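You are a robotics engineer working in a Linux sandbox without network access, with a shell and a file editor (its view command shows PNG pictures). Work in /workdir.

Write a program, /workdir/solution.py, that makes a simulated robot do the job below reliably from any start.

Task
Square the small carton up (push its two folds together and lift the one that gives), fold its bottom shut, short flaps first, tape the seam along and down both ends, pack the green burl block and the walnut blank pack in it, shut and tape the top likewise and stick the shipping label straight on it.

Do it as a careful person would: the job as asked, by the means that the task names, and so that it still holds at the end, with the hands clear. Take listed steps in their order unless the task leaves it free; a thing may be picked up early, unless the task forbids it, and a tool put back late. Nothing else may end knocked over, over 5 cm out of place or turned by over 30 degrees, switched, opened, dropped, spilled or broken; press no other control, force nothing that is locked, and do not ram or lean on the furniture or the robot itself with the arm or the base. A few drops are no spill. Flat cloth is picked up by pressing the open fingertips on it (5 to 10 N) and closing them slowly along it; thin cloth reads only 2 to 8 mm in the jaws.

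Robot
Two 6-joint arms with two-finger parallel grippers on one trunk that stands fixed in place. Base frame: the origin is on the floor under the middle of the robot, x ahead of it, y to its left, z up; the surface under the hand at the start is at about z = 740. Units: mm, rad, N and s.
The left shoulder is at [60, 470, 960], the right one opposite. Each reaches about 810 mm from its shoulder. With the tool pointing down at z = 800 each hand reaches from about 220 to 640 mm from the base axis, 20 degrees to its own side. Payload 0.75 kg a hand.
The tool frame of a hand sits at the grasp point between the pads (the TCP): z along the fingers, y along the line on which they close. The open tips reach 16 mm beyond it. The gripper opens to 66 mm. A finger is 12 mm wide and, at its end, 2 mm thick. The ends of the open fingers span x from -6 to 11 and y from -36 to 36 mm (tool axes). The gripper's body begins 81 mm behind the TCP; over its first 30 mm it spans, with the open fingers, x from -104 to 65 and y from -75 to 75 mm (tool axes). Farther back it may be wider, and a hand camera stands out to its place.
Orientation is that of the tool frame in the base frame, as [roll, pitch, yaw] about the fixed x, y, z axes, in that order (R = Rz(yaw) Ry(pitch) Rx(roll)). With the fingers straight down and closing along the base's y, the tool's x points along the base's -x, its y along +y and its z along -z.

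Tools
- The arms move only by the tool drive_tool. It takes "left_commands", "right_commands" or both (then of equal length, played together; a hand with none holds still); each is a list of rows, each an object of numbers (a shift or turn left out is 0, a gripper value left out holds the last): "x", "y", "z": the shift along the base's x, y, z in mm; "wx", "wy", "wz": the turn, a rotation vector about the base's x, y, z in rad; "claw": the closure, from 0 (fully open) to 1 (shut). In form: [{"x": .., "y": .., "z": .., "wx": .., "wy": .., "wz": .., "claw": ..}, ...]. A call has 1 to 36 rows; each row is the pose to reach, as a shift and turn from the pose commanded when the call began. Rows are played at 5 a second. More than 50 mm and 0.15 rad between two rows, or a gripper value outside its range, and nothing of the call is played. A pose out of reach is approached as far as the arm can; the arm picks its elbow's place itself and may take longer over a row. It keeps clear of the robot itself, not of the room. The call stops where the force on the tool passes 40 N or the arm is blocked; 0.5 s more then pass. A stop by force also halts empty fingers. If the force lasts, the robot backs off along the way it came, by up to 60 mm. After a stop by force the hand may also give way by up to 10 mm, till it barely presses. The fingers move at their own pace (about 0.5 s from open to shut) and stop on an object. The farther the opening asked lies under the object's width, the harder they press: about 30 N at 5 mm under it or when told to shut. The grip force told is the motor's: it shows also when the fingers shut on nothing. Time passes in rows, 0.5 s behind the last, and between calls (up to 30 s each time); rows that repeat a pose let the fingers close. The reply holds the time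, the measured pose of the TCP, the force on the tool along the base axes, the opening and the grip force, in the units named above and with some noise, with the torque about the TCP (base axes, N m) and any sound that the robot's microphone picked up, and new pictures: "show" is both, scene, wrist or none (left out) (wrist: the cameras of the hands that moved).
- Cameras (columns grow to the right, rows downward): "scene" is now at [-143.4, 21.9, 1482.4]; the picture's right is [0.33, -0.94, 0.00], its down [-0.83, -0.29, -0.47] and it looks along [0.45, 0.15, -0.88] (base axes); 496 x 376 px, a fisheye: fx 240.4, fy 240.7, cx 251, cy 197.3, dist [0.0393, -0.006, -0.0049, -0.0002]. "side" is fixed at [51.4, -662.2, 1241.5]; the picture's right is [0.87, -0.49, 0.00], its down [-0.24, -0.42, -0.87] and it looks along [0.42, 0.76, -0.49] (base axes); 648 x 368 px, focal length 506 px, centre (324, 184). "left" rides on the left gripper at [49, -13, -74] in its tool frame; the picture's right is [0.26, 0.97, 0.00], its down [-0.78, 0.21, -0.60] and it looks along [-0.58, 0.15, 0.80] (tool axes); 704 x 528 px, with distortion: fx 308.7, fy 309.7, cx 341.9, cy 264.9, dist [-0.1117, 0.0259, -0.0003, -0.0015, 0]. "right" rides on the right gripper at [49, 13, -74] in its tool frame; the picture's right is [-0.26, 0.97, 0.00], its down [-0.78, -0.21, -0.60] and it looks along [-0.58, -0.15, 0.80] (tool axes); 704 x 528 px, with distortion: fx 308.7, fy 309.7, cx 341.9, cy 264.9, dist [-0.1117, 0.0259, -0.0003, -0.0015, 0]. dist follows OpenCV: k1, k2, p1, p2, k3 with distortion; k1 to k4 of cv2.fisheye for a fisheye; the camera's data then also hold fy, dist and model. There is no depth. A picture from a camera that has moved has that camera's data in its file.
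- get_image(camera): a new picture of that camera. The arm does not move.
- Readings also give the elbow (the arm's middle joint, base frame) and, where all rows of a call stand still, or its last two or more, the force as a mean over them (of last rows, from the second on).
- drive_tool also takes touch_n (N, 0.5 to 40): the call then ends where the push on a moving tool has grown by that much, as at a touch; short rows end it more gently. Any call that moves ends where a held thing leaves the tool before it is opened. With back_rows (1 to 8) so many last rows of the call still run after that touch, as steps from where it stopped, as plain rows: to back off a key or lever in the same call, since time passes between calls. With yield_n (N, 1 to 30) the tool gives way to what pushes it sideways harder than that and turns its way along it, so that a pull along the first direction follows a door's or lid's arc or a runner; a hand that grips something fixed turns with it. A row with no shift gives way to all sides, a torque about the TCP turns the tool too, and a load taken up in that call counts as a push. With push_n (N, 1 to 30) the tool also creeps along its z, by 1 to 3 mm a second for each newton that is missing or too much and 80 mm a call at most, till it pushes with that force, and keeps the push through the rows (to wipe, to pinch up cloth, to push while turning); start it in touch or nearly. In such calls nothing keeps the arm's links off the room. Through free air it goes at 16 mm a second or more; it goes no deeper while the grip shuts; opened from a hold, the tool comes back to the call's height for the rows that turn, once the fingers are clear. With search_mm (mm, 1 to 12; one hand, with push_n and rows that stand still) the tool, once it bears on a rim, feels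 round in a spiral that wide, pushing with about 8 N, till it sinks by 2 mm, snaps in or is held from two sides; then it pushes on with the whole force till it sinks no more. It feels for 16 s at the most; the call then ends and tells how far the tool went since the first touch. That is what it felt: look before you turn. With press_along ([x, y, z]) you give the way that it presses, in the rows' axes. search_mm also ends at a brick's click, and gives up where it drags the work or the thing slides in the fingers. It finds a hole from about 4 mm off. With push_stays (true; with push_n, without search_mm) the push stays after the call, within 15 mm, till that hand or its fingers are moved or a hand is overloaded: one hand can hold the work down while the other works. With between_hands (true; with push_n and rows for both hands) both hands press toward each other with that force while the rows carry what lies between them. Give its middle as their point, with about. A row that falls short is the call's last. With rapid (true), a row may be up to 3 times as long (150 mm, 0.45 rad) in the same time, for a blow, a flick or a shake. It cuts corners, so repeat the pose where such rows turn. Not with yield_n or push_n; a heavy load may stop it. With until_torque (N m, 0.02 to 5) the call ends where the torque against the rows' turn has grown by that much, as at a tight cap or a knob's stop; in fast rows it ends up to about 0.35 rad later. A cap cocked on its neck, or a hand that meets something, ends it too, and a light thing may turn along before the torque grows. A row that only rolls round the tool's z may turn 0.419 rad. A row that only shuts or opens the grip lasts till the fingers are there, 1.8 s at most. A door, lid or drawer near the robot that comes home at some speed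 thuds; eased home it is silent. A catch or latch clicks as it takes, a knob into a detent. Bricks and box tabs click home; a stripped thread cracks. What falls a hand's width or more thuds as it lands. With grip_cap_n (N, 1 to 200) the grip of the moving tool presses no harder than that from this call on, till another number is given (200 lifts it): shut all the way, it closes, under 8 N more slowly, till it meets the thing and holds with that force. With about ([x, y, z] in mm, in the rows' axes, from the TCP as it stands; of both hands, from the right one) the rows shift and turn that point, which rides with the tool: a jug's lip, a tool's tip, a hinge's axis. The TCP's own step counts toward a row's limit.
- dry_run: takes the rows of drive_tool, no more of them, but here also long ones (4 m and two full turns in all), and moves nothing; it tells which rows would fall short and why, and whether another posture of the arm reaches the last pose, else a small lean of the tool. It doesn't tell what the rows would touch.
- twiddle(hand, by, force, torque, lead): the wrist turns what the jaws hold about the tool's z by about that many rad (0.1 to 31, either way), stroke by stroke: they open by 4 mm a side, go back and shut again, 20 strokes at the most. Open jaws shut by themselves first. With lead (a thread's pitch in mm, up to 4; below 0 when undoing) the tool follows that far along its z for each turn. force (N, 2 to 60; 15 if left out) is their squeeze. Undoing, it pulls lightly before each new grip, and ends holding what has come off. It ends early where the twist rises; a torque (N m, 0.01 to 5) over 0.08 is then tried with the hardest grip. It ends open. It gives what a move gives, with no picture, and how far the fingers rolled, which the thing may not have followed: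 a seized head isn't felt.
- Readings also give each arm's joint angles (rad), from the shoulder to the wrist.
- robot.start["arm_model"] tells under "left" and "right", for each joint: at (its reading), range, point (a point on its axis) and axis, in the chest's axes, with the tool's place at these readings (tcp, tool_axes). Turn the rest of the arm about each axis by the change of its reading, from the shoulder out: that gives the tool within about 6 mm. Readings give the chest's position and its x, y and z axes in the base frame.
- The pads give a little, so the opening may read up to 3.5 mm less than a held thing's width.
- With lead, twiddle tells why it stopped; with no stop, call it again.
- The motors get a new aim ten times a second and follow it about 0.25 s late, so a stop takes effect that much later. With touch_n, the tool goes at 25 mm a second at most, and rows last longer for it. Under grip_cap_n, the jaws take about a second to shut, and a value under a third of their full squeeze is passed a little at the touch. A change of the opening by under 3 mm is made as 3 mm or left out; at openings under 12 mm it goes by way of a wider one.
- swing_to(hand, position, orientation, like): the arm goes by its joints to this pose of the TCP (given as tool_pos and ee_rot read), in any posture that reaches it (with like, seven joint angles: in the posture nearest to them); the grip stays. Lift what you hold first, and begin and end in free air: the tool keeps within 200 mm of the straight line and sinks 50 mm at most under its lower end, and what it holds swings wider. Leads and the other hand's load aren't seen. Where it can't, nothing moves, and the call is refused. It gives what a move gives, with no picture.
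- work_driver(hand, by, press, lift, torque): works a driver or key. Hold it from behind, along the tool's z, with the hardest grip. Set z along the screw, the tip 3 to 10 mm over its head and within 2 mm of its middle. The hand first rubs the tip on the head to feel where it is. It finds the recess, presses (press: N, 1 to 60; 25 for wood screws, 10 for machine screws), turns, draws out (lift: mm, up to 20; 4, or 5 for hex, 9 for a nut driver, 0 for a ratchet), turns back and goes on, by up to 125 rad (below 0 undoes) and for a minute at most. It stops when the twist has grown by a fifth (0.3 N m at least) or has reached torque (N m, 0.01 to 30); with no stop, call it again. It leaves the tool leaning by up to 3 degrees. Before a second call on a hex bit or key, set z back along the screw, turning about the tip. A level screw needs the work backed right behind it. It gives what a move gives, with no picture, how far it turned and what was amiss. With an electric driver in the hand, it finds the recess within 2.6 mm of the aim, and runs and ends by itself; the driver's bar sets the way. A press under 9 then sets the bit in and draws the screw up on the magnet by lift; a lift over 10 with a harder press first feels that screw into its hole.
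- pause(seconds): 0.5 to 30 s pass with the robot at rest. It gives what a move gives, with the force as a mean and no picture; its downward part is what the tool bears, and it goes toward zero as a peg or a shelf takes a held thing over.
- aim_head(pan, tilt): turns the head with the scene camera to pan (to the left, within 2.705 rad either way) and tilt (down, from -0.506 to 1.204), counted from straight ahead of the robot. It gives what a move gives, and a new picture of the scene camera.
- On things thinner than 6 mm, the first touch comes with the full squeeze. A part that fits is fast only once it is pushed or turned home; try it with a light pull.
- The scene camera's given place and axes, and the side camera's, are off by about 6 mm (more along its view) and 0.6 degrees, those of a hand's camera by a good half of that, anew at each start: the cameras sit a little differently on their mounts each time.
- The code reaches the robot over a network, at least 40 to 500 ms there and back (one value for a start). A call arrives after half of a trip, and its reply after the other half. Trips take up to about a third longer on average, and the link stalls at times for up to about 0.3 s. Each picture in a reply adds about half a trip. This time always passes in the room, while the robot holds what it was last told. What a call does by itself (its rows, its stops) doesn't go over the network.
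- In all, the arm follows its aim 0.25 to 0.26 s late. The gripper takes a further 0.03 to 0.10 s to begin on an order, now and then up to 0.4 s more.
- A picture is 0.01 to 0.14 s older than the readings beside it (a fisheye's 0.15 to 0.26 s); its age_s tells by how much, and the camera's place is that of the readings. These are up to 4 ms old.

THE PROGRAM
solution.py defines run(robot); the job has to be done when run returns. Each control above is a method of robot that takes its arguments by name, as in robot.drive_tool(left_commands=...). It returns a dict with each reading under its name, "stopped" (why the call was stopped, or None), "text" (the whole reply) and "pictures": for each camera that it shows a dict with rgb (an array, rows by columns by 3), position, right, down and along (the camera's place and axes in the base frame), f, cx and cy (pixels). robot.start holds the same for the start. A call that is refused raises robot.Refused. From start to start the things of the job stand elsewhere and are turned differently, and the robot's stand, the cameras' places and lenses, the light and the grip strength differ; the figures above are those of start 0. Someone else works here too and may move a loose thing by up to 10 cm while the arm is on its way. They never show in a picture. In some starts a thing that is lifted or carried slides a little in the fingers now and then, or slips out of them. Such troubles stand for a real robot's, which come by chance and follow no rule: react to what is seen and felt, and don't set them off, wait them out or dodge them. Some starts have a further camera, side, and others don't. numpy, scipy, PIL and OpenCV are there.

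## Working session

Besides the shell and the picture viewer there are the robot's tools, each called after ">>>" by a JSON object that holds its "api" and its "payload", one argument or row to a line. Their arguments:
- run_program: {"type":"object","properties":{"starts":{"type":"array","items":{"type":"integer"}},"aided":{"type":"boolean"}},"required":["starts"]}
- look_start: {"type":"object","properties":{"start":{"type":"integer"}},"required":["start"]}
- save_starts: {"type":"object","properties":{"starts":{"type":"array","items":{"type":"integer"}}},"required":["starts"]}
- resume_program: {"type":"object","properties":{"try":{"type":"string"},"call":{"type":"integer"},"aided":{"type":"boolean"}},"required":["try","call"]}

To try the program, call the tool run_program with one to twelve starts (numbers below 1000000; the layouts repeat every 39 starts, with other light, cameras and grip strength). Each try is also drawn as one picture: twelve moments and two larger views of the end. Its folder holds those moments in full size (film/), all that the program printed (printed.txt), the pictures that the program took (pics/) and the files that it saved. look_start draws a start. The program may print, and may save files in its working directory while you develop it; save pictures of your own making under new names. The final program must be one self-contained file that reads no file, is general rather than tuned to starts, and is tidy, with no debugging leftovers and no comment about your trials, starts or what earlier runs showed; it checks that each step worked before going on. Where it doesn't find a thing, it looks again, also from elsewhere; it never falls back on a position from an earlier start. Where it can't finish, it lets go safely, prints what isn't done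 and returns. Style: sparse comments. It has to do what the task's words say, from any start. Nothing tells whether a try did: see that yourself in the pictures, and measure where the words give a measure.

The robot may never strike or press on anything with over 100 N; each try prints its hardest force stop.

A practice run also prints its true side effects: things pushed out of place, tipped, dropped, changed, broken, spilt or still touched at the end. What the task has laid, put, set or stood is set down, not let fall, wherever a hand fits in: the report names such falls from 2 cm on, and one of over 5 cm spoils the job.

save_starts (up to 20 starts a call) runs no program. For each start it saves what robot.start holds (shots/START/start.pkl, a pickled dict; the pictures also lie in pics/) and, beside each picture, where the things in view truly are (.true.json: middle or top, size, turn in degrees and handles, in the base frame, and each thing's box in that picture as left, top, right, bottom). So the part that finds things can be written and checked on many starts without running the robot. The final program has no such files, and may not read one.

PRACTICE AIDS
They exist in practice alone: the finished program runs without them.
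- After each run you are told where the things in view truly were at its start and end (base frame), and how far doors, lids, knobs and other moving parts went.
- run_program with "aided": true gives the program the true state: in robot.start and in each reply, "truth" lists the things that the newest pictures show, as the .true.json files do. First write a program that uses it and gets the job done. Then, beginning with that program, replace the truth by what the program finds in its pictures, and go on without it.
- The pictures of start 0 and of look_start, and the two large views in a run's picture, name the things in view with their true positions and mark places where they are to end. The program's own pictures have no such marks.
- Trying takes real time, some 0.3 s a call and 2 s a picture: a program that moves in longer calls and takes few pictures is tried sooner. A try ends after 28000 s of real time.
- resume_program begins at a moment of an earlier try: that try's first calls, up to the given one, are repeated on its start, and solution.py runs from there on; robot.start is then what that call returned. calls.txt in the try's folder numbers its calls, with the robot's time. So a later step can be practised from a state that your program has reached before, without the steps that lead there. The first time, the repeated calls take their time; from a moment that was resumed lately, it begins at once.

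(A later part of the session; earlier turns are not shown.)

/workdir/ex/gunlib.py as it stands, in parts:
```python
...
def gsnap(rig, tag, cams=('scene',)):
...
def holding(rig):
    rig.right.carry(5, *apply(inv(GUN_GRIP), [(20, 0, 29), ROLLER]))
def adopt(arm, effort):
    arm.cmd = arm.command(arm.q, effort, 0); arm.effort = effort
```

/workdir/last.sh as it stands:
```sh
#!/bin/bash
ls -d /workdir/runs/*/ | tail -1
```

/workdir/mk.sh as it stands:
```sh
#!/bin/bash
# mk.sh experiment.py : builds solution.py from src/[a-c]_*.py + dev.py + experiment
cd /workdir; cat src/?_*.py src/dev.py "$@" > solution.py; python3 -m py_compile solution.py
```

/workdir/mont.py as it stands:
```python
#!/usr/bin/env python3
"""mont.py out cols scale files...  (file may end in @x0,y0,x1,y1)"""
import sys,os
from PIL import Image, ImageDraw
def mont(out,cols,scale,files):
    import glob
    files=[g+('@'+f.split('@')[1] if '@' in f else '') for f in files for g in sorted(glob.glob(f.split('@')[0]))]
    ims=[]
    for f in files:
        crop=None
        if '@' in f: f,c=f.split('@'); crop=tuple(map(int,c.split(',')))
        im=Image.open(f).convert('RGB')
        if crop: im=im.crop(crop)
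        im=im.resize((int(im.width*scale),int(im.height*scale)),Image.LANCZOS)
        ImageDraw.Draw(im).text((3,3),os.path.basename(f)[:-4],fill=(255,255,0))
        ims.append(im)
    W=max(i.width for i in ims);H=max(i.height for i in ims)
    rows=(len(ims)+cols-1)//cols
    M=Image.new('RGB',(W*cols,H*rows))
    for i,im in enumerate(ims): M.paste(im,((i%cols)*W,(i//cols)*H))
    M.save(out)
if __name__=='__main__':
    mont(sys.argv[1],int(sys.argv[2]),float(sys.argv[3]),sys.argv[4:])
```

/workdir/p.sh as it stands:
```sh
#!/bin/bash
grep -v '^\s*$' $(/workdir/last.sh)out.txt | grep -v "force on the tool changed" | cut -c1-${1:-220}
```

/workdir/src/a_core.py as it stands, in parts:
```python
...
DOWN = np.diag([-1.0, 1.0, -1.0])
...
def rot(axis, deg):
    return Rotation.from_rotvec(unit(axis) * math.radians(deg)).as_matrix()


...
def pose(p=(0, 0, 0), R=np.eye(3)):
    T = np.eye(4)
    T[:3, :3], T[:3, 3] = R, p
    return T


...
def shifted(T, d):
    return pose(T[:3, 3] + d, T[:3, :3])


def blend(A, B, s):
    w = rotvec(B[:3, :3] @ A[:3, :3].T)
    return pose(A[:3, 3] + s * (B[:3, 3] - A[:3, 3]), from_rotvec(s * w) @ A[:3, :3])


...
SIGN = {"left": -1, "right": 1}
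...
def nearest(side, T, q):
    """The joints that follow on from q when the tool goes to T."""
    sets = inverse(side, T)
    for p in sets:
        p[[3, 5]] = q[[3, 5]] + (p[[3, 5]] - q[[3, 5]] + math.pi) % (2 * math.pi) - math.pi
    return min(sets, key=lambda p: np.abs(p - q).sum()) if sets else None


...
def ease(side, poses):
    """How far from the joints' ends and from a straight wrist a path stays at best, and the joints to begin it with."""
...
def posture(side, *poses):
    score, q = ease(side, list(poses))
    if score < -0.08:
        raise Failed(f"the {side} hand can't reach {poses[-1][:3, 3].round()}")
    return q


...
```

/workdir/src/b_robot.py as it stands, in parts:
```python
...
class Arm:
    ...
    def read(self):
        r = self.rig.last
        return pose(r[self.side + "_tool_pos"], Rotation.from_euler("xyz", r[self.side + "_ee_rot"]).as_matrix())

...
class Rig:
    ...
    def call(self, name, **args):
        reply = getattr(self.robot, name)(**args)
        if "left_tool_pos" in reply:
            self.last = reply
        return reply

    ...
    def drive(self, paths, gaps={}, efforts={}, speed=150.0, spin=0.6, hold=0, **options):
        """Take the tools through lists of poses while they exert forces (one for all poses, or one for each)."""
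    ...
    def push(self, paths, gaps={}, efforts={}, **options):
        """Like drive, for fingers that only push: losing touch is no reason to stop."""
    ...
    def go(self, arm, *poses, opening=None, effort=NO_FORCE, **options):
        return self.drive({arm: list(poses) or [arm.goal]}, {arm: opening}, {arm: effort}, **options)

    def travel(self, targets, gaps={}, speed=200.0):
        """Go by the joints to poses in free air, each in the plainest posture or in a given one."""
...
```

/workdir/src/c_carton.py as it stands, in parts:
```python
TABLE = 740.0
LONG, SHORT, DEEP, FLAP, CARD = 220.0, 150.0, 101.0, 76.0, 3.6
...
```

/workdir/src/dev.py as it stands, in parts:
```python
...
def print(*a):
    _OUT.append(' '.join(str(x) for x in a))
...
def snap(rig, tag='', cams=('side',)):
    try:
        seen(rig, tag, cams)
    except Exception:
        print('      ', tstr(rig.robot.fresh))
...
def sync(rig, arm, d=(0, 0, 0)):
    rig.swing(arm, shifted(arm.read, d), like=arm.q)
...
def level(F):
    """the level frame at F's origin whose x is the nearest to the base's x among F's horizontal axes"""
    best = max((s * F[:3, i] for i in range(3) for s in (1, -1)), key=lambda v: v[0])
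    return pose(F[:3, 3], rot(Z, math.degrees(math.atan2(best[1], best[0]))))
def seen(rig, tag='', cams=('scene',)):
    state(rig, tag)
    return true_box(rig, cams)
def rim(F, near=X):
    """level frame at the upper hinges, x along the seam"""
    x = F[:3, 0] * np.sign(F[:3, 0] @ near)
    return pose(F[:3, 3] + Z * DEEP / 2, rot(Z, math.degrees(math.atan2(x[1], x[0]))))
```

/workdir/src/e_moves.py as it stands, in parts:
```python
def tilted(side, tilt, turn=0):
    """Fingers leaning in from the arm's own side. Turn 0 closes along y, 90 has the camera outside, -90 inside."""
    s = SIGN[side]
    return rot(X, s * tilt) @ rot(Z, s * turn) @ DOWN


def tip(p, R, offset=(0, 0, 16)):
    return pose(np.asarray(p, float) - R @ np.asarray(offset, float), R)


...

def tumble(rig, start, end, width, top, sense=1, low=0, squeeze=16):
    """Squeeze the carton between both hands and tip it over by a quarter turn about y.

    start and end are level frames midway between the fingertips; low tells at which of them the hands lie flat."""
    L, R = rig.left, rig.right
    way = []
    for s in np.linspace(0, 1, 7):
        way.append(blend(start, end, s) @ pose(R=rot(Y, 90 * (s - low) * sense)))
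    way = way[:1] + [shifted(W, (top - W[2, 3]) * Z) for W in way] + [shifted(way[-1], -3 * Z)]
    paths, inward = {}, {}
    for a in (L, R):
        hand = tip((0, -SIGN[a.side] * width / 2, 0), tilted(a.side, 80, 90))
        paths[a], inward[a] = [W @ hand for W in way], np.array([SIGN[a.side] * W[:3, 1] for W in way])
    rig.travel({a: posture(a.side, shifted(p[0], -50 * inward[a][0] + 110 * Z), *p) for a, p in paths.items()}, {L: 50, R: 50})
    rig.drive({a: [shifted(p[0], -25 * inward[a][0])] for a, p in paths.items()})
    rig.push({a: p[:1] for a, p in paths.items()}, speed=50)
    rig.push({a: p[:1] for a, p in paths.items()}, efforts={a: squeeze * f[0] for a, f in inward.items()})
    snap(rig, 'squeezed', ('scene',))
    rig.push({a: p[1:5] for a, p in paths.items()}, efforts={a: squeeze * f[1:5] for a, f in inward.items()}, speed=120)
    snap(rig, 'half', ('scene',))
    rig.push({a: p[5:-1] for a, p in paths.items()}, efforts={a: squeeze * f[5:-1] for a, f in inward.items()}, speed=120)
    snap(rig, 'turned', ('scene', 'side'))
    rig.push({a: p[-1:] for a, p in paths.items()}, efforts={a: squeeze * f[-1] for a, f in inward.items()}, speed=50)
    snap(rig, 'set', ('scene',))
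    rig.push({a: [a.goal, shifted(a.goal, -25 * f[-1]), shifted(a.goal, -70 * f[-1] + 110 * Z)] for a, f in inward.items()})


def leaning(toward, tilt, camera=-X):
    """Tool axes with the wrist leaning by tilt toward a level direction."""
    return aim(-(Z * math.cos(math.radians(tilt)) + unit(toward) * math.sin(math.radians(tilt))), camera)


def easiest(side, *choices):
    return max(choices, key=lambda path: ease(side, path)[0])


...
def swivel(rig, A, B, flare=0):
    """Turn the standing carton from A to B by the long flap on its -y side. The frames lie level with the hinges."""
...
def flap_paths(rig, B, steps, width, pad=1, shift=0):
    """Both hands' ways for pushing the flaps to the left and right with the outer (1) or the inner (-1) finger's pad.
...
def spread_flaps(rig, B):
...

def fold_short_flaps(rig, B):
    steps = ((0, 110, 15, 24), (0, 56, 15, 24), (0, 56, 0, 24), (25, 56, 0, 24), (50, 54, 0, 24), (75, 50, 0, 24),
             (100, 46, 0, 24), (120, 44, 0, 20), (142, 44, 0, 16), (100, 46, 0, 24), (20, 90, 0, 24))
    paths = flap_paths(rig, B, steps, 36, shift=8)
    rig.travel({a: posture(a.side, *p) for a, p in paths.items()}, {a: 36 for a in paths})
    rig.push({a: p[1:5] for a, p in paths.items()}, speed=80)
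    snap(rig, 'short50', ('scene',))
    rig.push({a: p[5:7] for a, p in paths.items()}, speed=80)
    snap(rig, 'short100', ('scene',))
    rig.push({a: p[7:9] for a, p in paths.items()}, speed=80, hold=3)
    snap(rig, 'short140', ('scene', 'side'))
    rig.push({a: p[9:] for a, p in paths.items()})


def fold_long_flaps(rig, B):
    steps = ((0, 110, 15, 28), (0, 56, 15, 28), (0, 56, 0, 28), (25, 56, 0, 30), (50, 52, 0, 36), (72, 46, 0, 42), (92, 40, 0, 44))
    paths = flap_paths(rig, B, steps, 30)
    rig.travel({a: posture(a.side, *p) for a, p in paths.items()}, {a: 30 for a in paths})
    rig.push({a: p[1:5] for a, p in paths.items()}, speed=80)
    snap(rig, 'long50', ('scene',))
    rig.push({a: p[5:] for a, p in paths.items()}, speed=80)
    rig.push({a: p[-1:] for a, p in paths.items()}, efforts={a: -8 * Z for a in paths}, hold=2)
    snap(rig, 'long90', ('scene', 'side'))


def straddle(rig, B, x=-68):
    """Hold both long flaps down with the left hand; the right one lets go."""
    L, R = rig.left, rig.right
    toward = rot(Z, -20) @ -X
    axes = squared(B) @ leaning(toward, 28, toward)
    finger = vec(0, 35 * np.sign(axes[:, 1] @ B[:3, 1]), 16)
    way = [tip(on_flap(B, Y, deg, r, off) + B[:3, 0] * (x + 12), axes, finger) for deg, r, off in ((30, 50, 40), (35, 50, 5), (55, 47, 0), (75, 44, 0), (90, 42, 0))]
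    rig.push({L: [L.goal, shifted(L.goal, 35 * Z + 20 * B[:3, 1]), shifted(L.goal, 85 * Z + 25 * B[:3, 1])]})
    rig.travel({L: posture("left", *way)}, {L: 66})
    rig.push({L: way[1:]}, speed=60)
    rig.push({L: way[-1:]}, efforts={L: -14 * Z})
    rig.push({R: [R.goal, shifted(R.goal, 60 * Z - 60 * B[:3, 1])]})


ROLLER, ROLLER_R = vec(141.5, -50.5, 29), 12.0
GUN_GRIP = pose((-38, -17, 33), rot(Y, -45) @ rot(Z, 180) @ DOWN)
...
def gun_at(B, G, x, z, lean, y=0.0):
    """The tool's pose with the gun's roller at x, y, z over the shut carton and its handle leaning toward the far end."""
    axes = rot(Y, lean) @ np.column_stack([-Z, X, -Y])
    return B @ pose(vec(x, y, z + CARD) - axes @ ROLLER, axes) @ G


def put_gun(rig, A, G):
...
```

View /workdir/start0/pics/000_scene.png

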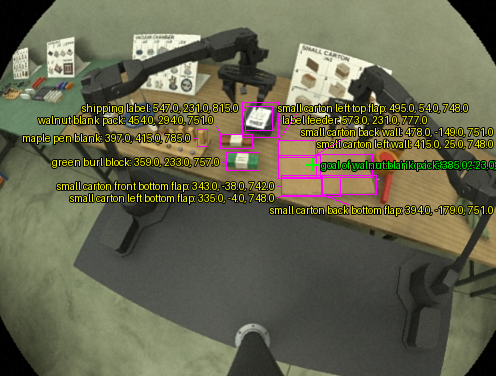

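View /workdir/start0/pics/000_side.png

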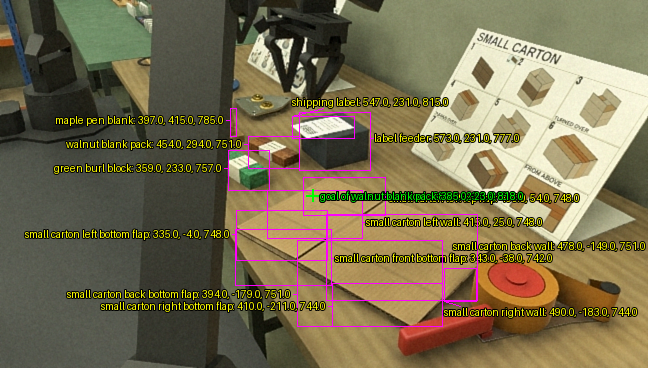

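```bash
cd /workdir && python3 - <<'EOF'
s=open('src/e_moves.py').read()
a=s.index('def tumble('); b=s.index('def leaning(')
new='''def tumble_paths(start, end, width, top, angles, tilts):
    """Both hands' ways, and the directions that they squeeze in."""
    way = [(blend(start, end, s) @ pose(R=rot(Y, np.interp(s, (0, 1), angles))), np.interp(s, (0, 1), tilts)) for s in np.linspace(0, 1, 9)]
    way = way[:1] + [(shifted(W, (top - W[2, 3]) * Z), t) for W, t in way] + [(shifted(way[-1][0], -3 * Z), tilts[1])]
    paths = {a: [W @ tip((0, -s * width / 2, 0), tilted(a, t, 90)) for W, t in way] for a, s in SIGN.items()}
    return paths, {a: np.array([s * W[:3, 1] for W, t in way]) for a, s in SIGN.items()}


def tumble(rig, *plan, squeeze=16):
    """Squeeze the carton between both hands and tip it over about y.

    It goes between level frames midway between the fingertips; at an angle of 0 the hands lie flat."""
    L, R = rig.left, rig.right
    paths, inward = ({a: d[a.side] for a in (L, R)} for d in tumble_paths(*plan))
    rig.travel({a: posture(a.side, shifted(p[0], -50 * inward[a][0] + 110 * Z), *p) for a, p in paths.items()}, {L: 50, R: 50})
    rig.drive({a: [shifted(p[0], -25 * inward[a][0])] for a, p in paths.items()})
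    rig.push({a: p[:1] for a, p in paths.items()}, speed=50)
    rig.push({a: p[:1] for a, p in paths.items()}, efforts={a: squeeze * f[0] for a, f in inward.items()})
    snap(rig, 'squeezed', ('scene',))
    rig.push({a: p[1:6] for a, p in paths.items()}, efforts={a: squeeze * f[1:6] for a, f in inward.items()}, speed=120)
    snap(rig, 'half', ('scene',))
    rig.push({a: p[6:-1] for a, p in paths.items()}, efforts={a: squeeze * f[6:-1] for a, f in inward.items()}, speed=120)
    snap(rig, 'turned', ('scene', 'side'))
    rig.push({a: p[-1:] for a, p in paths.items()}, efforts={a: squeeze * f[-1] for a, f in inward.items()}, speed=50)
    snap(rig, 'set', ('scene',))
    rig.push({a: [a.goal, shifted(a.goal, -25 * f[-1]), shifted(a.goal, -70 * f[-1] + 110 * Z)] for a, f in inward.items()})


'''
open('src/e_moves.py','w').write(s[:a]+new+s[b:])
EOF
grep -n "tumble(" ex/*.py | tail -3
cat > t4.py <<'EOF'
for f in ('a_core','c_carton','e_moves'): exec(open('src/%s.py'%f).read())
np.set_printoptions(precision=2, suppress=True, linewidth=200)
for c,yaw in (((409,-103),-28),((380,-100),-15),((380,-100),0),((350,-150),-28)):
  for e in ((360,-100),(360,-50)):
    for ang in (180,-180):
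        p,i=tumble_paths(pose((*c,866),rot(Z,yaw)),pose((*e,794)),157,925,(ang,0),(100,80))
        print(c,yaw,e,ang,[ '%.2f'%ease(a,[shifted(p[a][0],-50*i[a][0]+110*Z)]+p[a]+[shifted(p[a][-1],-70*i[a][-1]+110*Z)])[0] for a in p], [ease(a,p[a])[1] for a in p])
EOF
python3 t4.py
```

```text
ex/h4.py:12:    tumble(rig, level(F), LONG + 2 * CARD, pose((370, -130, TABLE + DEEP / 2 + FLAP)), TABLE + 165)
ex/h5.py:5:    tumble(rig, shifted(level(F), 8 * Z), pose((378, -110, TABLE + DEEP / 2 + FLAP)), LONG + 2 * CARD, TABLE + 172)
(409, -103) -28 (360, -100) 180 ['-0.00', '0.04'] [array([0.58, 1.19, 0.76, 1.44, 1.43, 1.21]), array([0.48, 0.48, 2.5 , 2.51, 1.26, 0.1 ])]
(409, -103) -28 (360, -100) -180 ['-0.01', '-0.01'] [array([ 0.58,  1.19,  0.76, -1.7 , -1.43, -1.93]), array([ 0.48,  0.48,  2.5 , -0.63, -1.26, -3.04])]
(409, -103) -28 (360, -50) 180 ['-0.00', '0.08'] [array([0.58, 1.19, 0.76, 1.44, 1.43, 1.21]), array([0.48, 0.48, 2.5 , 2.51, 1.26, 0.1 ])]
(409, -103) -28 (360, -50) -180 ['-0.01', '-0.01'] [array([ 0.58,  1.19,  0.76, -1.7 , -1.43, -1.93]), array([ 0.48,  0.48,  2.5 , -0.63, -1.26, -3.04])]
(380, -100) -15 (360, -100) 180 ['0.26', '0.04'] [array([0.63, 0.88, 1.44, 1.69, 1.18, 0.84]), array([0.35, 0.49, 2.43, 2.14, 1.27, 0.19])]
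(380, -100) -15 (360, -100) -180 ['0.27', '0.07'] [array([ 0.63,  0.88,  1.44, -1.45, -1.18, -2.3 ]), array([ 0.35,  0.49,  2.43, -1.01, -1.27, -2.95])]
(380, -100) -15 (360, -50) 180 ['0.20', '0.08'] [array([0.63, 0.88, 1.44, 1.69, 1.18, 0.84]), array([0.35, 0.49, 2.43, 2.14, 1.27, 0.19])]
(380, -100) -15 (360, -50) -180 ['0.27', '0.07'] [array([ 0.63,  0.88,  1.44, -1.45, -1.18, -2.3 ]), array([ 0.35,  0.49,  2.43, -1.01, -1.27, -2.95])]
(380, -100) 0 (360, -100) 180 ['0.25', '0.05'] [array([0.72, 0.73, 1.77, 2.08, 1.02, 0.56]), array([0.24, 0.57, 2.17, 1.73, 1.32, 0.4 ])]
(380, -100) 0 (360, -100) -180 ['0.27', '0.27'] [array([ 0.72,  0.73,  1.77, -1.06, -1.02, -2.58]), array([ 0.24,  0.57,  2.17, -1.42, -1.32, -2.74])]
(380, -100) 0 (360, -50) 180 ['0.19', '0.09'] [array([0.72, 0.73, 1.77, 2.08, 1.02, 0.56]), array([0.24, 0.57, 2.17, 1.73, 1.32, 0.4 ])]
(380, -100) 0 (360, -50) -180 ['0.27', '0.27'] [array([ 0.72,  0.73,  1.77, -1.06, -1.02, -2.58]), array([ 0.24,  0.57,  2.17, -1.42, -1.32, -2.74])]
(350, -150) -28 (360, -100) 180 ['0.09', '0.04'] [array([0.71, 1.1 , 0.95, 1.51, 1.3 , 1.11]), array([ 0.39,  0.46,  2.75,  2.46,  1.45, -0.04])]
(350, -150) -28 (360, -100) -180 ['0.09', '-0.16'] [array([ 0.71,  1.1 ,  0.95, -1.63, -1.3 , -2.03]), array([ 0.39,  0.46,  2.75,  2.46,  1.45, -0.04])]
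(350, -150) -28 (360, -50) 180 ['0.09', '0.08'] [array([0.71, 1.1 , 0.95, 1.51, 1.3 , 1.11]), array([ 0.39,  0.46,  2.75,  2.46,  1.45, -0.04])]
(350, -150) -28 (360, -50) -180 ['0.09', '-0.16'] [array([ 0.71,  1.1 ,  0.95, -1.63, -1.3 , -2.03]), array([ 0.39,  0.46,  2.75,  2.46,  1.45, -0.04])]
```

```bash
cd /workdir && cat tab.py | head -40; python3 tab.py | cut -c1-230
```

```text
import json,glob,pickle,collections
names=collections.Counter()
for s in range(39):
    T={}
    for f in glob.glob(f'shots/{s}/pics/*.true.json'):
        for t in json.load(open(f))['things']:
            T[t['name']]=t
    for n in T: names[n]+=1
    def g(n):
        t=T.get(n)
        if not t: return '   -   '
        return '%4d %4d %3d y%4d'%(*t['centre'],t.get('yaw',0))
    d=pickle.load(open(f'shots/{s}/start.pkl','rb'))
    print(s,'|',' | '.join(g(n) for n in ['small carton','green burl block','walnut blank pack','shipping label','label feeder','maple pen blank']), 'side' in d['pictures'])
    for n in T:
        if 'tape' in n: print('      ',T[n])
print(names)
0 |  427   -8 742 y -70 |  359  233 757 y 102 |  454  294 751 y -75 |  547  231 815 y -90 |  573  231 777 y -90 |  397  415 785 y -90 True
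1 |  395 -135 742 y -90 |  335   65 757 y  -4 |  363  146 751 y -14 |  505  140 815 y -90 |  531  140 777 y -90 |  347  405 785 y -90 True
2 |  420  -85 742 y -86 |  455  148 757 y  54 |  489  310 751 y-104 |  596  250 815 y -70 |  621  259 777 y -70 |  397  505 785 y -90 True
3 |  395 -135 742 y -90 |  372   79 757 y   9 |  317  241 751 y  10 |  505  140 815 y -90 |  531  140 777 y -90 |  347  315 785 y -90 True
4 |  470 -192 742 y -94 |  338   53 757 y -88 |  360  191 751 y 165 |  555  140 815 y -90 |  581  140 777 y -90 |  397  360 785 y -90 True
5 |  495  -35 742 y -90 |  532  128 757 y -17 |  500  262 751 y  75 |  605  240 815 y -90 |  631  240 777 y -90 |  447  460 785 y -90 True
6 |    -    |  353   78 757 y-158 |  385  184 751 y  22 |  589  170 815 y -93 |    -    |  397  360 785 y -90 True
7 |  406 -130 742 y-115 |  342  103 757 y -26 |  395  255 751 y -49 |  547  206 815 y-115 |  570  195 777 y-115 |  347  410 785 y -90 True
8 |  445  -85 742 y -90 |  348  107 757 y 173 |  347  234 751 y  -1 |  555  190 815 y -90 |  581  190 777 y -90 |  397  455 785 y -90 True
9 |  465 -133 742 y-106 |  395  119 757 y -73 |  518  152 751 y -67 |  635  156 815 y -78 |    -    |  447  365 785 y -90 True
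10 |  498 -180 742 y -91 |  393   25 757 y-106 |  283  101 751 y -95 |  546   31 815 y -62 |  569   43 777 y -62 |  347  355 785 y -90 True
11 |  423 -108 742 y -76 |  345  211 757 y-105 |  475  257 751 y-102 |  608   72 815 y-100 |    -    |  397  405 785 y -90 True
12 |  465  -68 742 y-110 |  364  123 757 y-167 |  335  215 751 y   4 |  505  190 815 y -90 |  531  190 777 y -90 |  347  365 785 y -90 True
13 |  438  -68 742 y -87 |  398  131 757 y -40 |  419  268 751 y  25 |  562  233 815 y-112 |    -    |  397  410 785 y -90 True
14 |  455  -50 742 y -66 |  326  163 757 y -74 |  487  288 751 y-105 |  575  227 815 y -88 |  601  228 777 y -88 |  397  460 785 y -90 True
15 |  433  -90 742 y -91 |  418   87 757 y 180 |  356  288 751 y -13 |  511  251 815 y-114 |  535  240 777 y-114 |  397  415 785 y -90 True
16 |  518  -27 742 y -91 |  443  134 757 y -12 |  434  267 751 y-114 |  586  269 815 y -80 |  612  273 777 y -80 |  397  505 785 y -90 True
17 |  397 -158 742 y -63 |  365   34 757 y -16 |  421  212 751 y 162 |  556   78 815 y -92 |    -    |  397  315 785 y -90 True
18 |  420  -44 742 y -97 |  379  191 757 y  52 |  374  304 751 y 178 |  561  253 815 y-127 |  582  238 777 y-127 |  397  460 785 y -90 True
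19 |  418 -161 742 y -90 |  367   51 757 y 137 |  401  192 751 y  69 |  561  112 815 y-110 |    -    |  397  315 785 y -90 True
20 |  322   -3 742 y -88 |  311  202 757 y 121 |  335  360 751 y  14 |  522  292 815 y -86 |  548  294 777 y -86 |  347  510 785 y -90 True
21 |  489  -68 742 y -92 |  350  142 757 y  14 |  345  288 751 y 140 |  514  223 815 y -88 |  540  224 777 y -88 |  397  505 785 y -90 True
22 |  474 -217 742 y-130 |  403   56 757 y -77 |  362  178 751 y-159 |  494   61 815 y -92 |  520   60 777 y -92 |  347  310 785 y -90 True
23 |  369  -76 742 y -73 |  478  152 757 y  83 |  354  194 751 y  53 |  575  149 815 y-106 |    -    |    -    True
24 |  406  -51 742 y -52 |  365  160 757 y 169 |  410  302 751 y -39 |  554  204 815 y-118 |    -    |  397  415 785 y -90 True
25 |  374 -125 742 y -85 |  377   74 757 y-163 |  457  201 751 y -88 |  584  183 815 y-105 |    -    |  397  360 785 y -90 True
26 |  369 -158 742 y -76 |  462   43 757 y-179 |  380  227 751 y 158 |  519  173 815 y-100 |    -    |  347  315 785 y -90 True
27 |  442  -94 742 y-116 |  369  130 757 y-177 |  388  264 751 y -40 |  527  123 815 y -61 |  550  136 777 y -61 |  347  410 785 y -90 True
28 |  445 -135 742 y -90 |  410  249 757 y-176 |  385  165 751 y   4 |  555  140 815 y -90 |    -    |  397  405 785 y -90 True
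29 |  403  -51 742 y -85 |  364  122 757 y-173 |  393  247 751 y -29 |  555  140 815 y -96 |    -    |  397  365 785 y -90 True
30 |  407 -281 742 y -82 |  350  -10 757 y -41 |  517  139 751 y-178 |  548  -20 815 y -88 |    -    |    -    True
31 |  397  -76 742 y -73 |  362  134 757 y   1 |  362  275 751 y  30 |  496  269 815 y -80 |  522  274 777 y -80 |  397  460 785 y -90 True
32 |  417  -20 742 y -84 |  390  190 757 y  -5 |  404  340 751 y  96 |  584  305 815 y-118 |  607  292 777 y-118 |  397  510 785 y -90 True
33 |  447 -105 742 y -76 |  422  104 757 y-149 |  370  255 751 y-141 |  552  172 815 y-102 |    -    |  347  410 785 y -90 True
34 |  415 -138 742 y -77 |  321   84 757 y-152 |  351  203 751 y -30 |  606  128 815 y -85 |  632  130 777 y -85 |  347  410 785 y -90 True
35 |    -    |  396  -19 757 y  98 |  357  135 751 y   6 |  513    1 815 y-117 |    -    |  397  260 785 y -90 True
36 |  482  -85 742 y -98 |  354   90 757 y  72 |  302  256 751 y  79 |  547  172 815 y-103 |  572  166 777 y-103 |  347  455 785 y -90 True
37 |  464 -100 742 y-104 |  370  108 757 y  86 |  427  240 751 y -10 |  564  179 815 y -69 |  588  188 777 y -69 |  397  405 785 y -90 True
38 |  438  -95 742 y -91 |  416   75 757 y 170 |  405  297 751 y   5 |  505  190 815 y -90 |  531  190 777 y -90 |  347  455 785 y -90 True
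Counter({'green burl block': 39, 'small carton inside': 39, 'walnut blank pack': 39, 'shipping label': 39, 'small carton front bottom flap': 39, 'small carton left bottom flap': 39, 'small carton left wall': 38, 'small carton': 37
```

```bash
cd /workdir && cat > t5.py <<'EOF'
for f in ('a_core','c_carton','e_moves'): exec(open('src/%s.py'%f).read())
np.set_printoptions(precision=2, suppress=True, linewidth=200)
def path(B, G=GUN_GRIP):
    P=lambda x,z,l: gun_at(B,G,x,z,l)
    return [P(140,35,5),P(130,-55,12),P(126,20,10),P(0,12,10),P(-100,12,0),P(-130,8,-60),P(-126,-55,-60),P(-135,-60,-26),P(-180,-60,-26),P(-185,40,-25)]
for top in (917,845):
  for c in ((350,-60),(350,-130),(390,-60),(390,-100),(390,-130),(420,-100)):
    out=[]
    for yaw in (0,-5,-10,-15,-20,-25,-30,-35):
        B=pose((*c,top),rot(Z,yaw))
        steps = ((0, 110, 15, 28), (0, 56, 15, 28), (50, 52, 0, 36), (92, 40, 0, 44))
        class rig: 
            class left: side='left'
            class right: side='right'
        ps=flap_paths(rig,B,steps,30)
        out.append('%d:%5.2f/%5.2f'%(yaw,ease('right',path(B))[0],ease('left',ps[rig.left])[0]))
    print(top,c,' '.join(out))
B=pose((390,-100,917),rot(Z,-10))
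q=ease('right',path(B))[1]
for T in path(B):
    q=nearest('right',T,q); print(q, T[:3,3])
EOF
python3 t5.py
```

```text
917 (350, -60) 0:-9.00/ 0.29 -5:-9.00/ 0.29 -10:-0.04/ 0.29 -15: 0.29/ 0.29 -20: 0.29/ 0.29 -25: 0.29/ 0.29 -30: 0.29/ 0.22 -35: 0.29/ 0.29
917 (350, -130) 0:-9.00/ 0.29 -5: 0.16/ 0.29 -10: 0.29/ 0.27 -15: 0.29/ 0.29 -20: 0.29/ 0.29 -25: 0.29/ 0.30 -30: 0.29/ 0.29 -35: 0.29/ 0.29
917 (390, -60) 0:-9.00/ 0.29 -5:-9.00/ 0.29 -10:-9.00/ 0.29 -15:-9.00/ 0.29 -20: 0.12/ 0.24 -25: 0.29/ 0.29 -30: 0.29/ 0.29 -35: 0.29/ 0.29
917 (390, -100) 0:-9.00/ 0.29 -5:-9.00/ 0.29 -10:-9.00/ 0.23 -15:-0.06/ 0.29 -20: 0.29/ 0.29 -25: 0.29/ 0.29 -30: 0.29/ 0.29 -35: 0.29/ 0.29
917 (390, -130) 0:-9.00/ 0.23 -5:-9.00/ 0.30 -10:-9.00/ 0.30 -15: 0.18/ 0.30 -20: 0.29/ 0.30 -25: 0.29/ 0.29 -30: 0.29/ 0.30 -35: 0.29/ 0.29
917 (420, -100) 0:-9.00/ 0.27 -5:-9.00/ 0.30 -10:-9.00/ 0.29 -15:-9.00/ 0.21 -20:-9.00/ 0.29 -25: 0.24/ 0.29 -30: 0.29/ 0.29 -35: 0.29/ 0.29
845 (350, -60) 0:-9.00/ 0.29 -5: 0.11/ 0.29 -10: 0.22/ 0.29 -15: 0.28/ 0.29 -20: 0.29/ 0.29 -25: 0.29/ 0.29 -30: 0.29/ 0.29 -35: 0.29/ 0.29
845 (350, -130) 0:-0.16/ 0.29 -5: 0.04/ 0.29 -10: 0.10/ 0.29 -15: 0.21/ 0.29 -20: 0.23/ 0.29 -25: 0.29/ 0.29 -30: 0.29/ 0.29 -35: 0.29/ 0.23
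845 (390, -60) 0:-9.00/ 0.29 -5:-9.00/ 0.29 -10:-0.13/ 0.29 -15: 0.26/ 0.29 -20: 0.29/ 0.29 -25: 0.29/ 0.29 -30: 0.29/ 0.23 -35: 0.29/ 0.29
845 (390, -100) 0:-9.00/ 0.29 -5:-9.00/ 0.29 -10: 0.08/ 0.29 -15: 0.18/ 0.29 -20: 0.26/ 0.27 -25: 0.29/ 0.29 -30: 0.29/ 0.29 -35: 0.29/ 0.29
845 (390, -130) 0:-9.00/ 0.29 -5:-0.16/ 0.29 -10: 0.05/ 0.29 -15: 0.12/ 0.29 -20: 0.24/ 0.29 -25: 0.27/ 0.26 -30: 0.29/ 0.29 -35: 0.29/ 0.29
845 (420, -100) 0:-9.00/ 0.29 -5:-9.00/ 0.29 -10:-9.00/ 0.29 -15: 0.14/ 0.29 -20: 0.25/ 0.29 -25: 0.29/ 0.27 -30: 0.29/ 0.29 -35: 0.29/ 0.29
None [ 575.45 -136.76 1131.5 ]Traceback (most recent call last):
  File "/workdir/t5.py", line 21, in <module>
    q=nearest('right',T,q); print(q, T[:3,3])
  File "<string>", line 126, in nearest
TypeError: 'NoneType' object is not subscriptable
```

```bash
cd /workdir && python3 - <<'EOF'
s=open('src/e_moves.py').read()
s=s.replace("shifted(p[0], -50 * inward[a][0] + 110 * Z), *p)","shifted(p[0], -30 * inward[a][0] + 90 * Z), *p)")
open('src/e_moves.py','w').write(s)
EOF
cat > ex/k1.py <<'EOF'
def experiment(rig):
    L, R = rig.left, rig.right
    holding(rig)
    adopt(L, -14 * Z)
    sync(rig, R)
    B, G = gsnap(rig, 'now', ('scene', 'side'))
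    rig.go(L, L.goal, shifted(L.goal, 40 * Z), shifted(L.goal, 150 * Y + 100 * Z))
    rig.go(R, gun_at(B, G, -100, 60, 0, -250))
    put_gun(rig, pose((440, -600, 740), rot(Z, -125)), G)
    rig.go(R, shifted(R.goal, 100 * Z))
    F, ang = seen(rig, 'gun down')
    tumble(rig, shifted(level(F), -15 * Z), pose((365, -100, TABLE + CARD + DEEP / 2 + 15)), SHORT + 2 * CARD, 925, (180, 0), (104, 78))
    F, ang = seen(rig, 'flipped')
    spread_flaps(rig, rim(F))
    F, ang = seen(rig, 'spread', ('scene', 'side'))
    print([t for t in rig.robot.truth.values() if 'inside' in t['name'] or 'tape' in t['name']])
EOF
./mk.sh ex/gunlib.py ex/k1.py
```

```text
(no output)
```

>>> {"api": "resume_program", "payload": {
  "try": "060_start32",
  "call": 209,
  "aided": true
}}

```text
start 32: the program ran to its end; ended at 401 s after 32 calls; force stops 0; side effects: none; picture: runs/061_start32/film.png
truly, at the start (base frame, mm): small carton middle [417.0, -20.0, 742.0], turned -84.0 degrees; green burl block middle [390.0, 190.0, 757.0], turned -5.0 degrees; small carton inside top [373.0, -24.0, 818.0], turned -84.0 degrees; walnut blank pack middle [404.0, 340.0, 751.0], turned 96.0 degrees; shipping label middle [584.0, 305.0, 815.0], turned -118.0 degrees; small carton front bottom flap middle [329.0, -29.0, 742.0], turned to 0.0 degrees (shut 90.0, open 0.0); small carton left bottom flap middle [329.0, 6.0, 748.0], turned to 0.0 degrees (shut 90.0, open 0.0); small carton back bottom flap middle [345.0, -178.0, 751.0], turned to 0.0 degrees (shut 90.0, open 0.0); small carton left wall middle [413.0, 15.0, 748.0], turned to 2.0 degrees (shut 90.0, open 0.0); maple pen blank middle [397.0, 465.0, 785.0], turned -90.0 degrees; small carton back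 wall middle [433.0, -169.0, 751.0], turned to 178.0 degrees (shut 90.0, open 0.0); maple pen blank middle [397.0, 510.0, 785.0], turned -90.0 degrees; label feeder middle [607.0, 292.0, 777.0], turned -118.0 degrees; blue sealing ring middle [331.0, 481.0, 767.0], turned -90.0 degrees; small carton left top flap middle [498.0, 24.0, 748.0], turned to 0.0 degrees (shut 90.0, open 0.0); small carton front top flap middle [505.0, -10.0, 742.0], turned to 0.0 degrees (shut 90.0, open 0.0)
truly, at the end (base frame, mm): small carton middle [361.0, -171.0, 792.0], turned 180.0 degrees; green burl block middle [390.0, 190.0, 757.0], turned -5.0 degrees; small carton inside top [362.0, -94.0, 748.0], turned 180.0 degrees; walnut blank pack middle [404.0, 340.0, 751.0], turned 96.0 degrees; shipping label middle [584.0, 305.0, 815.0], turned -118.0 degrees; small carton back top flap middle [363.0, 13.0, 866.0], turned to -53.5 degrees (shut 90.0, open 0.0); small carton front top flap middle [361.0, -201.0, 867.0], turned to -51.8 degrees (shut 90.0, open 0.0); small carton back wall middle [363.0, -17.0, 792.0], turned to 90.0 degrees (shut 90.0, open 0.0); small carton left top flap middle [474.0, -95.0, 877.0], turned to 0.0 degrees (shut 90.0, open 0.0); small carton right top flap middle [250.0, -93.0, 877.0], turned to 0.2 degrees (shut 90.0, open 0.0); small carton back bottom flap middle [362.0, -56.0, 742.0], turned to 90.3 degrees (shut 90.0, open 0.0); small carton left wall middle [474.0, -95.0, 792.0], turned to 90.0 degrees (shut 90.0, open 0.0); small carton right wall middle [250.0, -93.0, 792.0], turned to 90.0 degrees (shut 90.0, open 0.0); small carton front bottom flap middle [362.0, -133.0, 742.0], turned to 90.2 degrees (shut 90.0, open 0.0); small carton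 left bottom flap middle [436.0, -95.0, 746.0], turned to 90.0 degrees (shut 90.0, open 0.0); small carton right bottom flap middle [288.0, -94.0, 746.0], turned to 90.0 degrees (shut 90.0, open 0.0)
truly, parts that move: small carton front bottom flap turns from 90 (shut) to 0 (open) degrees: 0 at the start, 0 to 90.3 on the way, 90.2 at the end; small carton left bottom flap turns from 90 (shut) to 0 (open) degrees: 0 at the start, 0 to 90 on the way, 90 at the end; small carton back bottom flap turns from 90 (shut) to 0 (open) degrees: 0 at the start, 0 to 90.3 on the way, 90.3 at the end; small carton left wall turns from 90 (shut) to 0 (open) degrees: 2 at the start, 2 to 90 on the way, 90 at the end; small carton back wall turns from 90 (shut) to 0 (open) degrees: 178 at the start, 90 to 178 on the way, 90 at the end; small carton left top flap turns from 90 (shut) to 0 (open) degrees: 0 at the start, 0 to 0 on the way, 0 at the end; small carton front top flap turns from 90 (shut) to 0 (open) degrees: 0 at the start, -99 to 2.7 on the way, -51.8 at the end; small carton right bottom flap turns from 90 (shut) to 0 (open) degrees: 90 at the start, 90 to 90 on the way, 90 at the end
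```

```bash
cd /workdir && ./p.sh 700; ls $(./last.sh)pics | tail -14
```

```text
[3] now: box [ 409 -103] -28.0 | roller [-118 -192   55] lean -2 roll 2 | grip [-42 -13  29] phi 49 pry 2 g22.0 | e[ 1 -1 -1] F[ 0  1 -6] M[3 9 0]
[11 t=360] gun down | L p[ 418  111 1009] e[ -3   2 -18] F[ 2 -2  0] g40 | R p[ 453 -557  943] e[ 0  1 -6] F[ 0  0 -1] g50
      box [ 408 -101  866] x [-89  46   0] z [   0    0 -100] ang 89.9 bot 90 90 90 90 top - 0 1 - n10 res 2.1
[16 t=372] squeezed | L p[447 -19 841] e[ -5  -2 -14] F[ 7 12  0] g50 | R p[ 366 -183  853] e[ 2  1 -1] F[ -7 -14   1] g50
      box [ 408 -101  866] x [-88  47   0] z [   0    1 -100] ang 89.9 bot 90 90 90 90 top 1 0 1 - n11 res 1.5
[18 t=377] half | L p[404  -9 908] e[ -5  -1 -17] F[ 6 10 -1] g50 | R p[ 360 -187  923] e[-4  5 -2] F[ -5 -12   0] g50
      box [362 -88 919] x [  -1   -4 -100] z [ 94 -34   0] ang 89.9 bot 90 90 90 90 top 1 0 0 0 n12 res 2.2
[20 t=382] turned | L p[353 -10 907] e[-12  -4 -22] F[ 2 11 -3] g50 | R p[ 370 -196  927] e[ 5 -2 -1] F[  2 -14  -2] g50
      box [ 362 -102  891] x [100  -2   1] z [ -1   4 100] ang 89.9 bot 90 90 90 90 top 1 0 0 0 n12 res 1.8
[23 t=385] set | L p[354 -11 813] e[-10  -5   4] F[-9 30 16] g51 | R p[ 374 -198  820] e[ 9 -4 11] F[ -4 -24  12] g50
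      box [ 364 -103  793] x [100  -2   0] z [  0   0 100] ang 89.9 bot 90 90 90 90 top 1 0 0 0 n12 res 2.1
[25 t=388] flipped | L p[363  64 903] e[ -2   0 -16] F[ 1 -1 -2] g50 | R p[ 366 -263  915] e[ 1  2 -5] F[ 2  0 -2] g50
      box [ 364 -102  793] x [100  -2   0] z [  0   0 100] ang 90.0 bot 90 90 90 90 top 1 0 0 0 n12 res 1.8
[28 t=398] spread | L p[356  46 833] e[-12 -10  -3] F[-3 -1  7] g45 | R p[ 362 -254  838] e[0 5 3] F[0 1 5] g45
      box [361 -95 793] x [100   0   0] z [  0   0 100] ang 90.0 bot 90 90 90 90 top -99 0 -102 0 n12 res 2.6
[30 t=401] spread | L p[365  68 935] e[ -3   2 -17] F[ 0  0 -2] g44 | R p[ 359 -271  951] e[-2 -2 -2] F[-1  0  0] g44
      box [362 -94 793] x [100  -1   0] z [  0   0 100] ang 90.0 bot 90 90 90 90 top -52 0 -54 0 n12 res 2.0
[{'name': 'small carton inside', 'top': [362.0, -94.0, 748.0], 'size': [208.0, 138.0], 'yaw': 180.0}, {'name': 'red tape gun', 'centre': [443.0, -606.0, 769.0], 'size': [307.0, 125.0, 58.0], 'yaw': -124.0, 'tilt': 0, 'foot_top_z': [740.0, 798.0], 'handles': [[480.0, -519.0, 769.0]]}]
278_scene.json
278_scene.png
279_side.json
279_side.png
281_scene.json
281_scene.png
283_scene.json
283_scene.png
286_scene.json
286_scene.png
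288_scene.json
288_scene.png
289_side.json
289_side.png
```

```bash
cd /workdir; python3 mont.py v/a.png 2 1 "runs/061_start32/pics/279_side.png" "runs/061_start32/pics/289_side.png" "runs/061_start32/pics/288_scene.png"; tail -3 runs/061_start32/calls.txt | cut -c1-100
```

```text
239 400.6 s drive_tool
240 400.9 s get_image
241 401.2 s get_image
```

View /workdir/v/a.png

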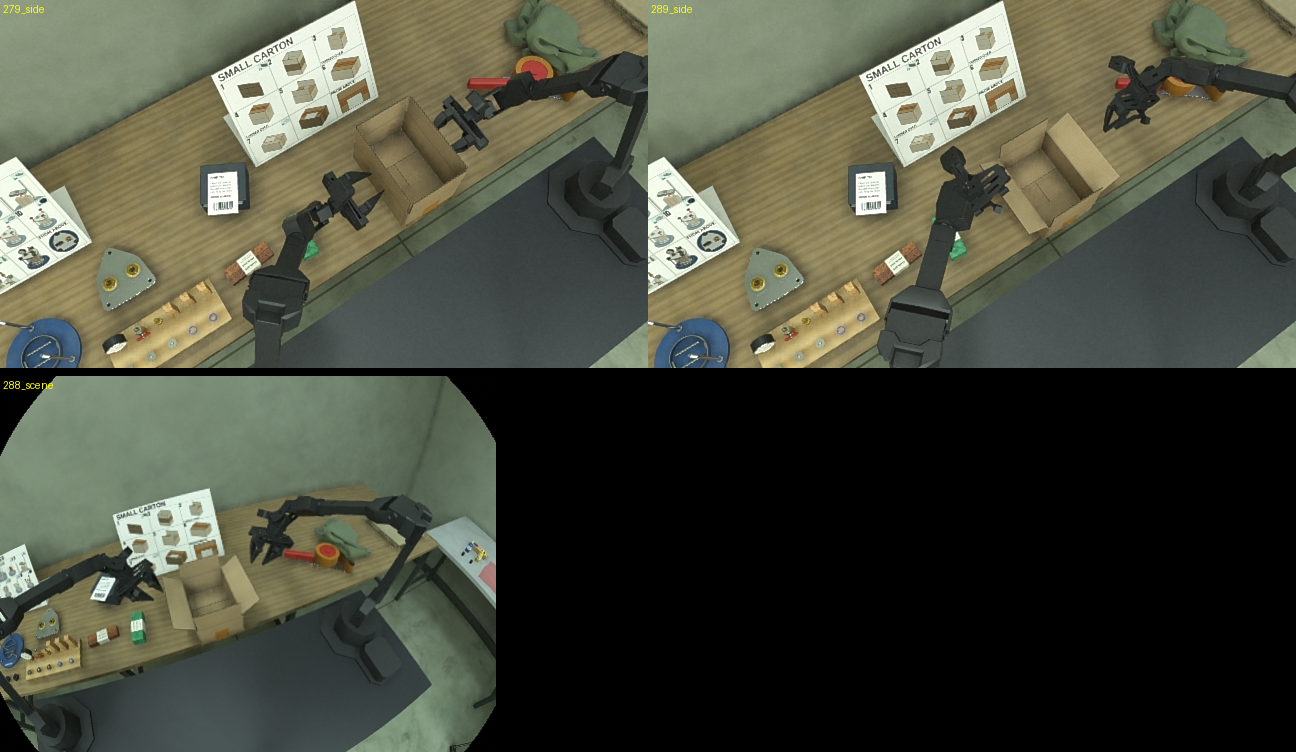

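```bash
cd /workdir && python3 - <<'EOF'
s=open('src/e_moves.py').read()
a=s.index('def fold_short_flaps('); b=s.index('def straddle(')
new='''def fold_short_flaps(rig, B):
    steps = ((0, 110, 15, 24), (0, 56, 15, 24), (0, 56, 0, 24), (25, 56, 0, 24), (50, 54, 0, 24), (75, 50, 0, 24),
             (100, 46, 0, 24), (125, 48, 0, 18), (145, 50, 0, 12), (160, 50, 0, 10), (125, 48, 0, 18), (95, 48, 0, 24), (20, 90, 0, 24))
    paths = flap_paths(rig, B, steps, 36, shift=8)
    rig.travel({a: posture(a.side, *p) for a, p in paths.items()}, {a: 36 for a in paths})
    rig.push({a: p[1:5] for a, p in paths.items()}, speed=80)
    snap(rig, 'short50', ('scene',))
    rig.push({a: p[5:10] for a, p in paths.items()}, speed=80)
    rig.call("pause", seconds=12)
    snap(rig, 'short140', ('scene', 'side'))
    rig.push({a: p[10:] for a, p in paths.items()})


def fold_long_flaps(rig, B, flare=0):
    steps = [(-flare, 110, 15, 28), (-flare, 56, 15, 28)] + [(t, 56, 0, 28) for t in np.linspace(-flare, 0, 3)]
    steps += [(25, 56, 0, 30), (50, 52, 0, 36), (72, 46, 0, 42), (92, 40, 0, 44)]
    paths = flap_paths(rig, B, steps, 30)
    rig.travel({a: posture(a.side, *p) for a, p in paths.items()}, {a: 30 for a in paths})
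    rig.push({a: p[1:7] for a, p in paths.items()}, speed=80)
    snap(rig, 'long50', ('scene',))
    rig.push({a: p[7:] for a, p in paths.items()}, speed=80)
    rig.push({a: p[-1:] for a, p in paths.items()}, efforts={a: -8 * Z for a in paths}, hold=2)
    snap(rig, 'long90', ('scene', 'side'))


def carry_block(rig, A, B, height, clear, lean):
    """Take a block from A to B, frames under its middle. At B the hand leans along the frame's x."""
    L = rig.left
    grip = pose(Z * (height + 1), leaning(X, lean, X))
    take = easiest("left", *([shifted(G, 90 * Z), G, shifted(G, clear * Z)] for G in (A @ pose(R=rot(Z, t)) @ grip for t in (0, 180))))
    put = [shifted(B @ grip, h * Z) for h in (clear, 15, -2)]
    rig.travel({L: posture("left", *take)}, {L: 66})
    rig.go(L, take[1], speed=100)
    rig.go(L, opening=0, hold=4, grip_cap_n=200)
    snap(rig, 'gripped', ('scene',))
    rig.go(L, take[2])
    rig.travel({L: posture("left", *put)})
    snap(rig, 'above', ('scene',))
    rig.go(L, put[1], speed=100)
    rig.go(L, put[2], speed=40)
    snap(rig, 'down', ('scene', 'side'))
    rig.go(L, opening=62, hold=2)
    rig.go(L, put[0])


'''
open('src/e_moves.py','w').write(s[:a]+new+s[b:])
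s=open('src/dev.py').read()
s+='''def thing(rig, name):
    t = rig.robot.truth[name]
    return pose([t['centre'][0], t['centre'][1], t['foot_top_z'][0]], rot(Z, t['yaw']))
def blocks(rig):
    print('      ', [(t['name'][:5], t['centre'], t['yaw'], t['tilt']) for t in rig.robot.fresh['truth'] if t['name'] in ('green burl block', 'walnut blank pack')])
'''
open('src/dev.py','w').write(s)
EOF
cat > ex/k2.py <<'EOF'
def experiment(rig):
    L, R = rig.left, rig.right
    sync(rig, L, 20 * Z); sync(rig, R)
    rig.go(L, shifted(L.goal, 150 * Y + 60 * Z))
    F, ang = seen(rig, 'start')
    swivel(rig, rim(F), pose((345, -85, 845), rot(Z, -90)), 50)
    rig.travel({R: pose((330, -380, 1000), DOWN)})
    F, ang = seen(rig, 'swivelled')
    B = rim(F, Y)
    floor = TABLE + 2 * CARD
    for name, h in (('green burl block', 34), ('walnut blank pack', 22)):
        D = B @ pose(-15 * X); D[2, 3] = floor
        carry_block(rig, thing(rig, name), D, h, 200, 26)
        floor += h
        F, ang = seen(rig, 'packed', ('scene', 'side')); blocks(rig)
    fold_short_flaps(rig, rim(F, X + Y) if False else rim(F, Y))
    F, ang = seen(rig, 'shorts', ('scene', 'side'))
EOF
./mk.sh ex/gunlib.py ex/k2.py
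cat > t6.py <<'EOF'
for f in ('a_core','c_carton','e_moves'): exec(open('src/%s.py'%f).read())
np.set_printoptions(precision=2, suppress=True, linewidth=200)
A=pose((362,-94,845)); B=pose((345, -85, 845), rot(Z, -90))
for flare in (0,25,35,50):
    way = [A] + [shifted(blend(A, B, s), 6 * Z) for s in np.linspace(0, 1, 7)] + [B]
    hinge = pose((0, -SHORT / 2 - CARD / 2, 0), rot(X, flare))
    grips = [hinge @ pose(52 * Z, rot(Z, turn) @ DOWN) for turn in (0, 180)]
    print(flare,[ease('right',[A @ G @ pose(-60 * Z)] + [W @ G for W in way] + [B @ G @ pose(-60 * Z)]) for G in grips])
for c in ((345,-85),(330,-100),(380,-85),(380,-60)):
  for lean in (20,26,32):
    G=pose((c[0],c[1]-15,747),rot(Z,90))@pose(Z*35,leaning(X,lean,X))
    print(c,lean,ease('left',[shifted(G,200*Z),G,shifted(G,234*Z)])[0],ease('left',[shifted(G,170*Z),G])[0])
EOF
python3 t6.py
```

```text
0 [(np.float64(0.3), array([0.78, 0.26, 1.57, 0.  , 1.31, 0.78])), (np.float64(0.3), array([ 0.78,  0.26,  1.57,  0.  ,  1.31, -2.36]))]
25 [(np.float64(-0.13057996563633453), array([0.51, 0.05, 1.97, 0.47, 0.96, 0.27])), (np.float64(0.12459057440993063), array([ 0.51,  0.05,  1.97,  0.47,  0.96, -2.88]))]
35 [(np.float64(-0.3864721818792527), array([ 0.38,  0.03,  2.09,  0.74,  0.91, -0.05])), (np.float64(-1.0072520722721683), array([ 0.38,  0.03,  2.09, -2.4 , -0.91, -0.05]))]
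50 [(np.float64(0.00916305456195822), array([ 0.2 ,  0.1 ,  2.23, -2.02, -0.99,  2.59])), (np.float64(0.00916305456195822), array([ 0.2 ,  0.1 ,  2.23, -2.02, -0.99, -0.55]))]
(345, -85) 20 -9.0 -0.00892248632959063
(345, -85) 26 -9.0 0.2296295034166902
(345, -85) 32 0.27182533240680784 0.2714991788633762
(330, -100) 20 -9.0 -9.0
(330, -100) 26 -9.0 0.20491026912625926
(330, -100) 32 0.234931084608888 0.2518704028513772
(380, -85) 20 -9.0 -9.0
(380, -85) 26 -9.0 0.012002087036511004
(380, -85) 32 -9.0 0.19438594946323962
(380, -60) 20 -9.0 0.08464603281895057
(380, -60) 26 -9.0 0.2378336061750486
(380, -60) 32 0.2758287530795335 0.2754861525007598
```

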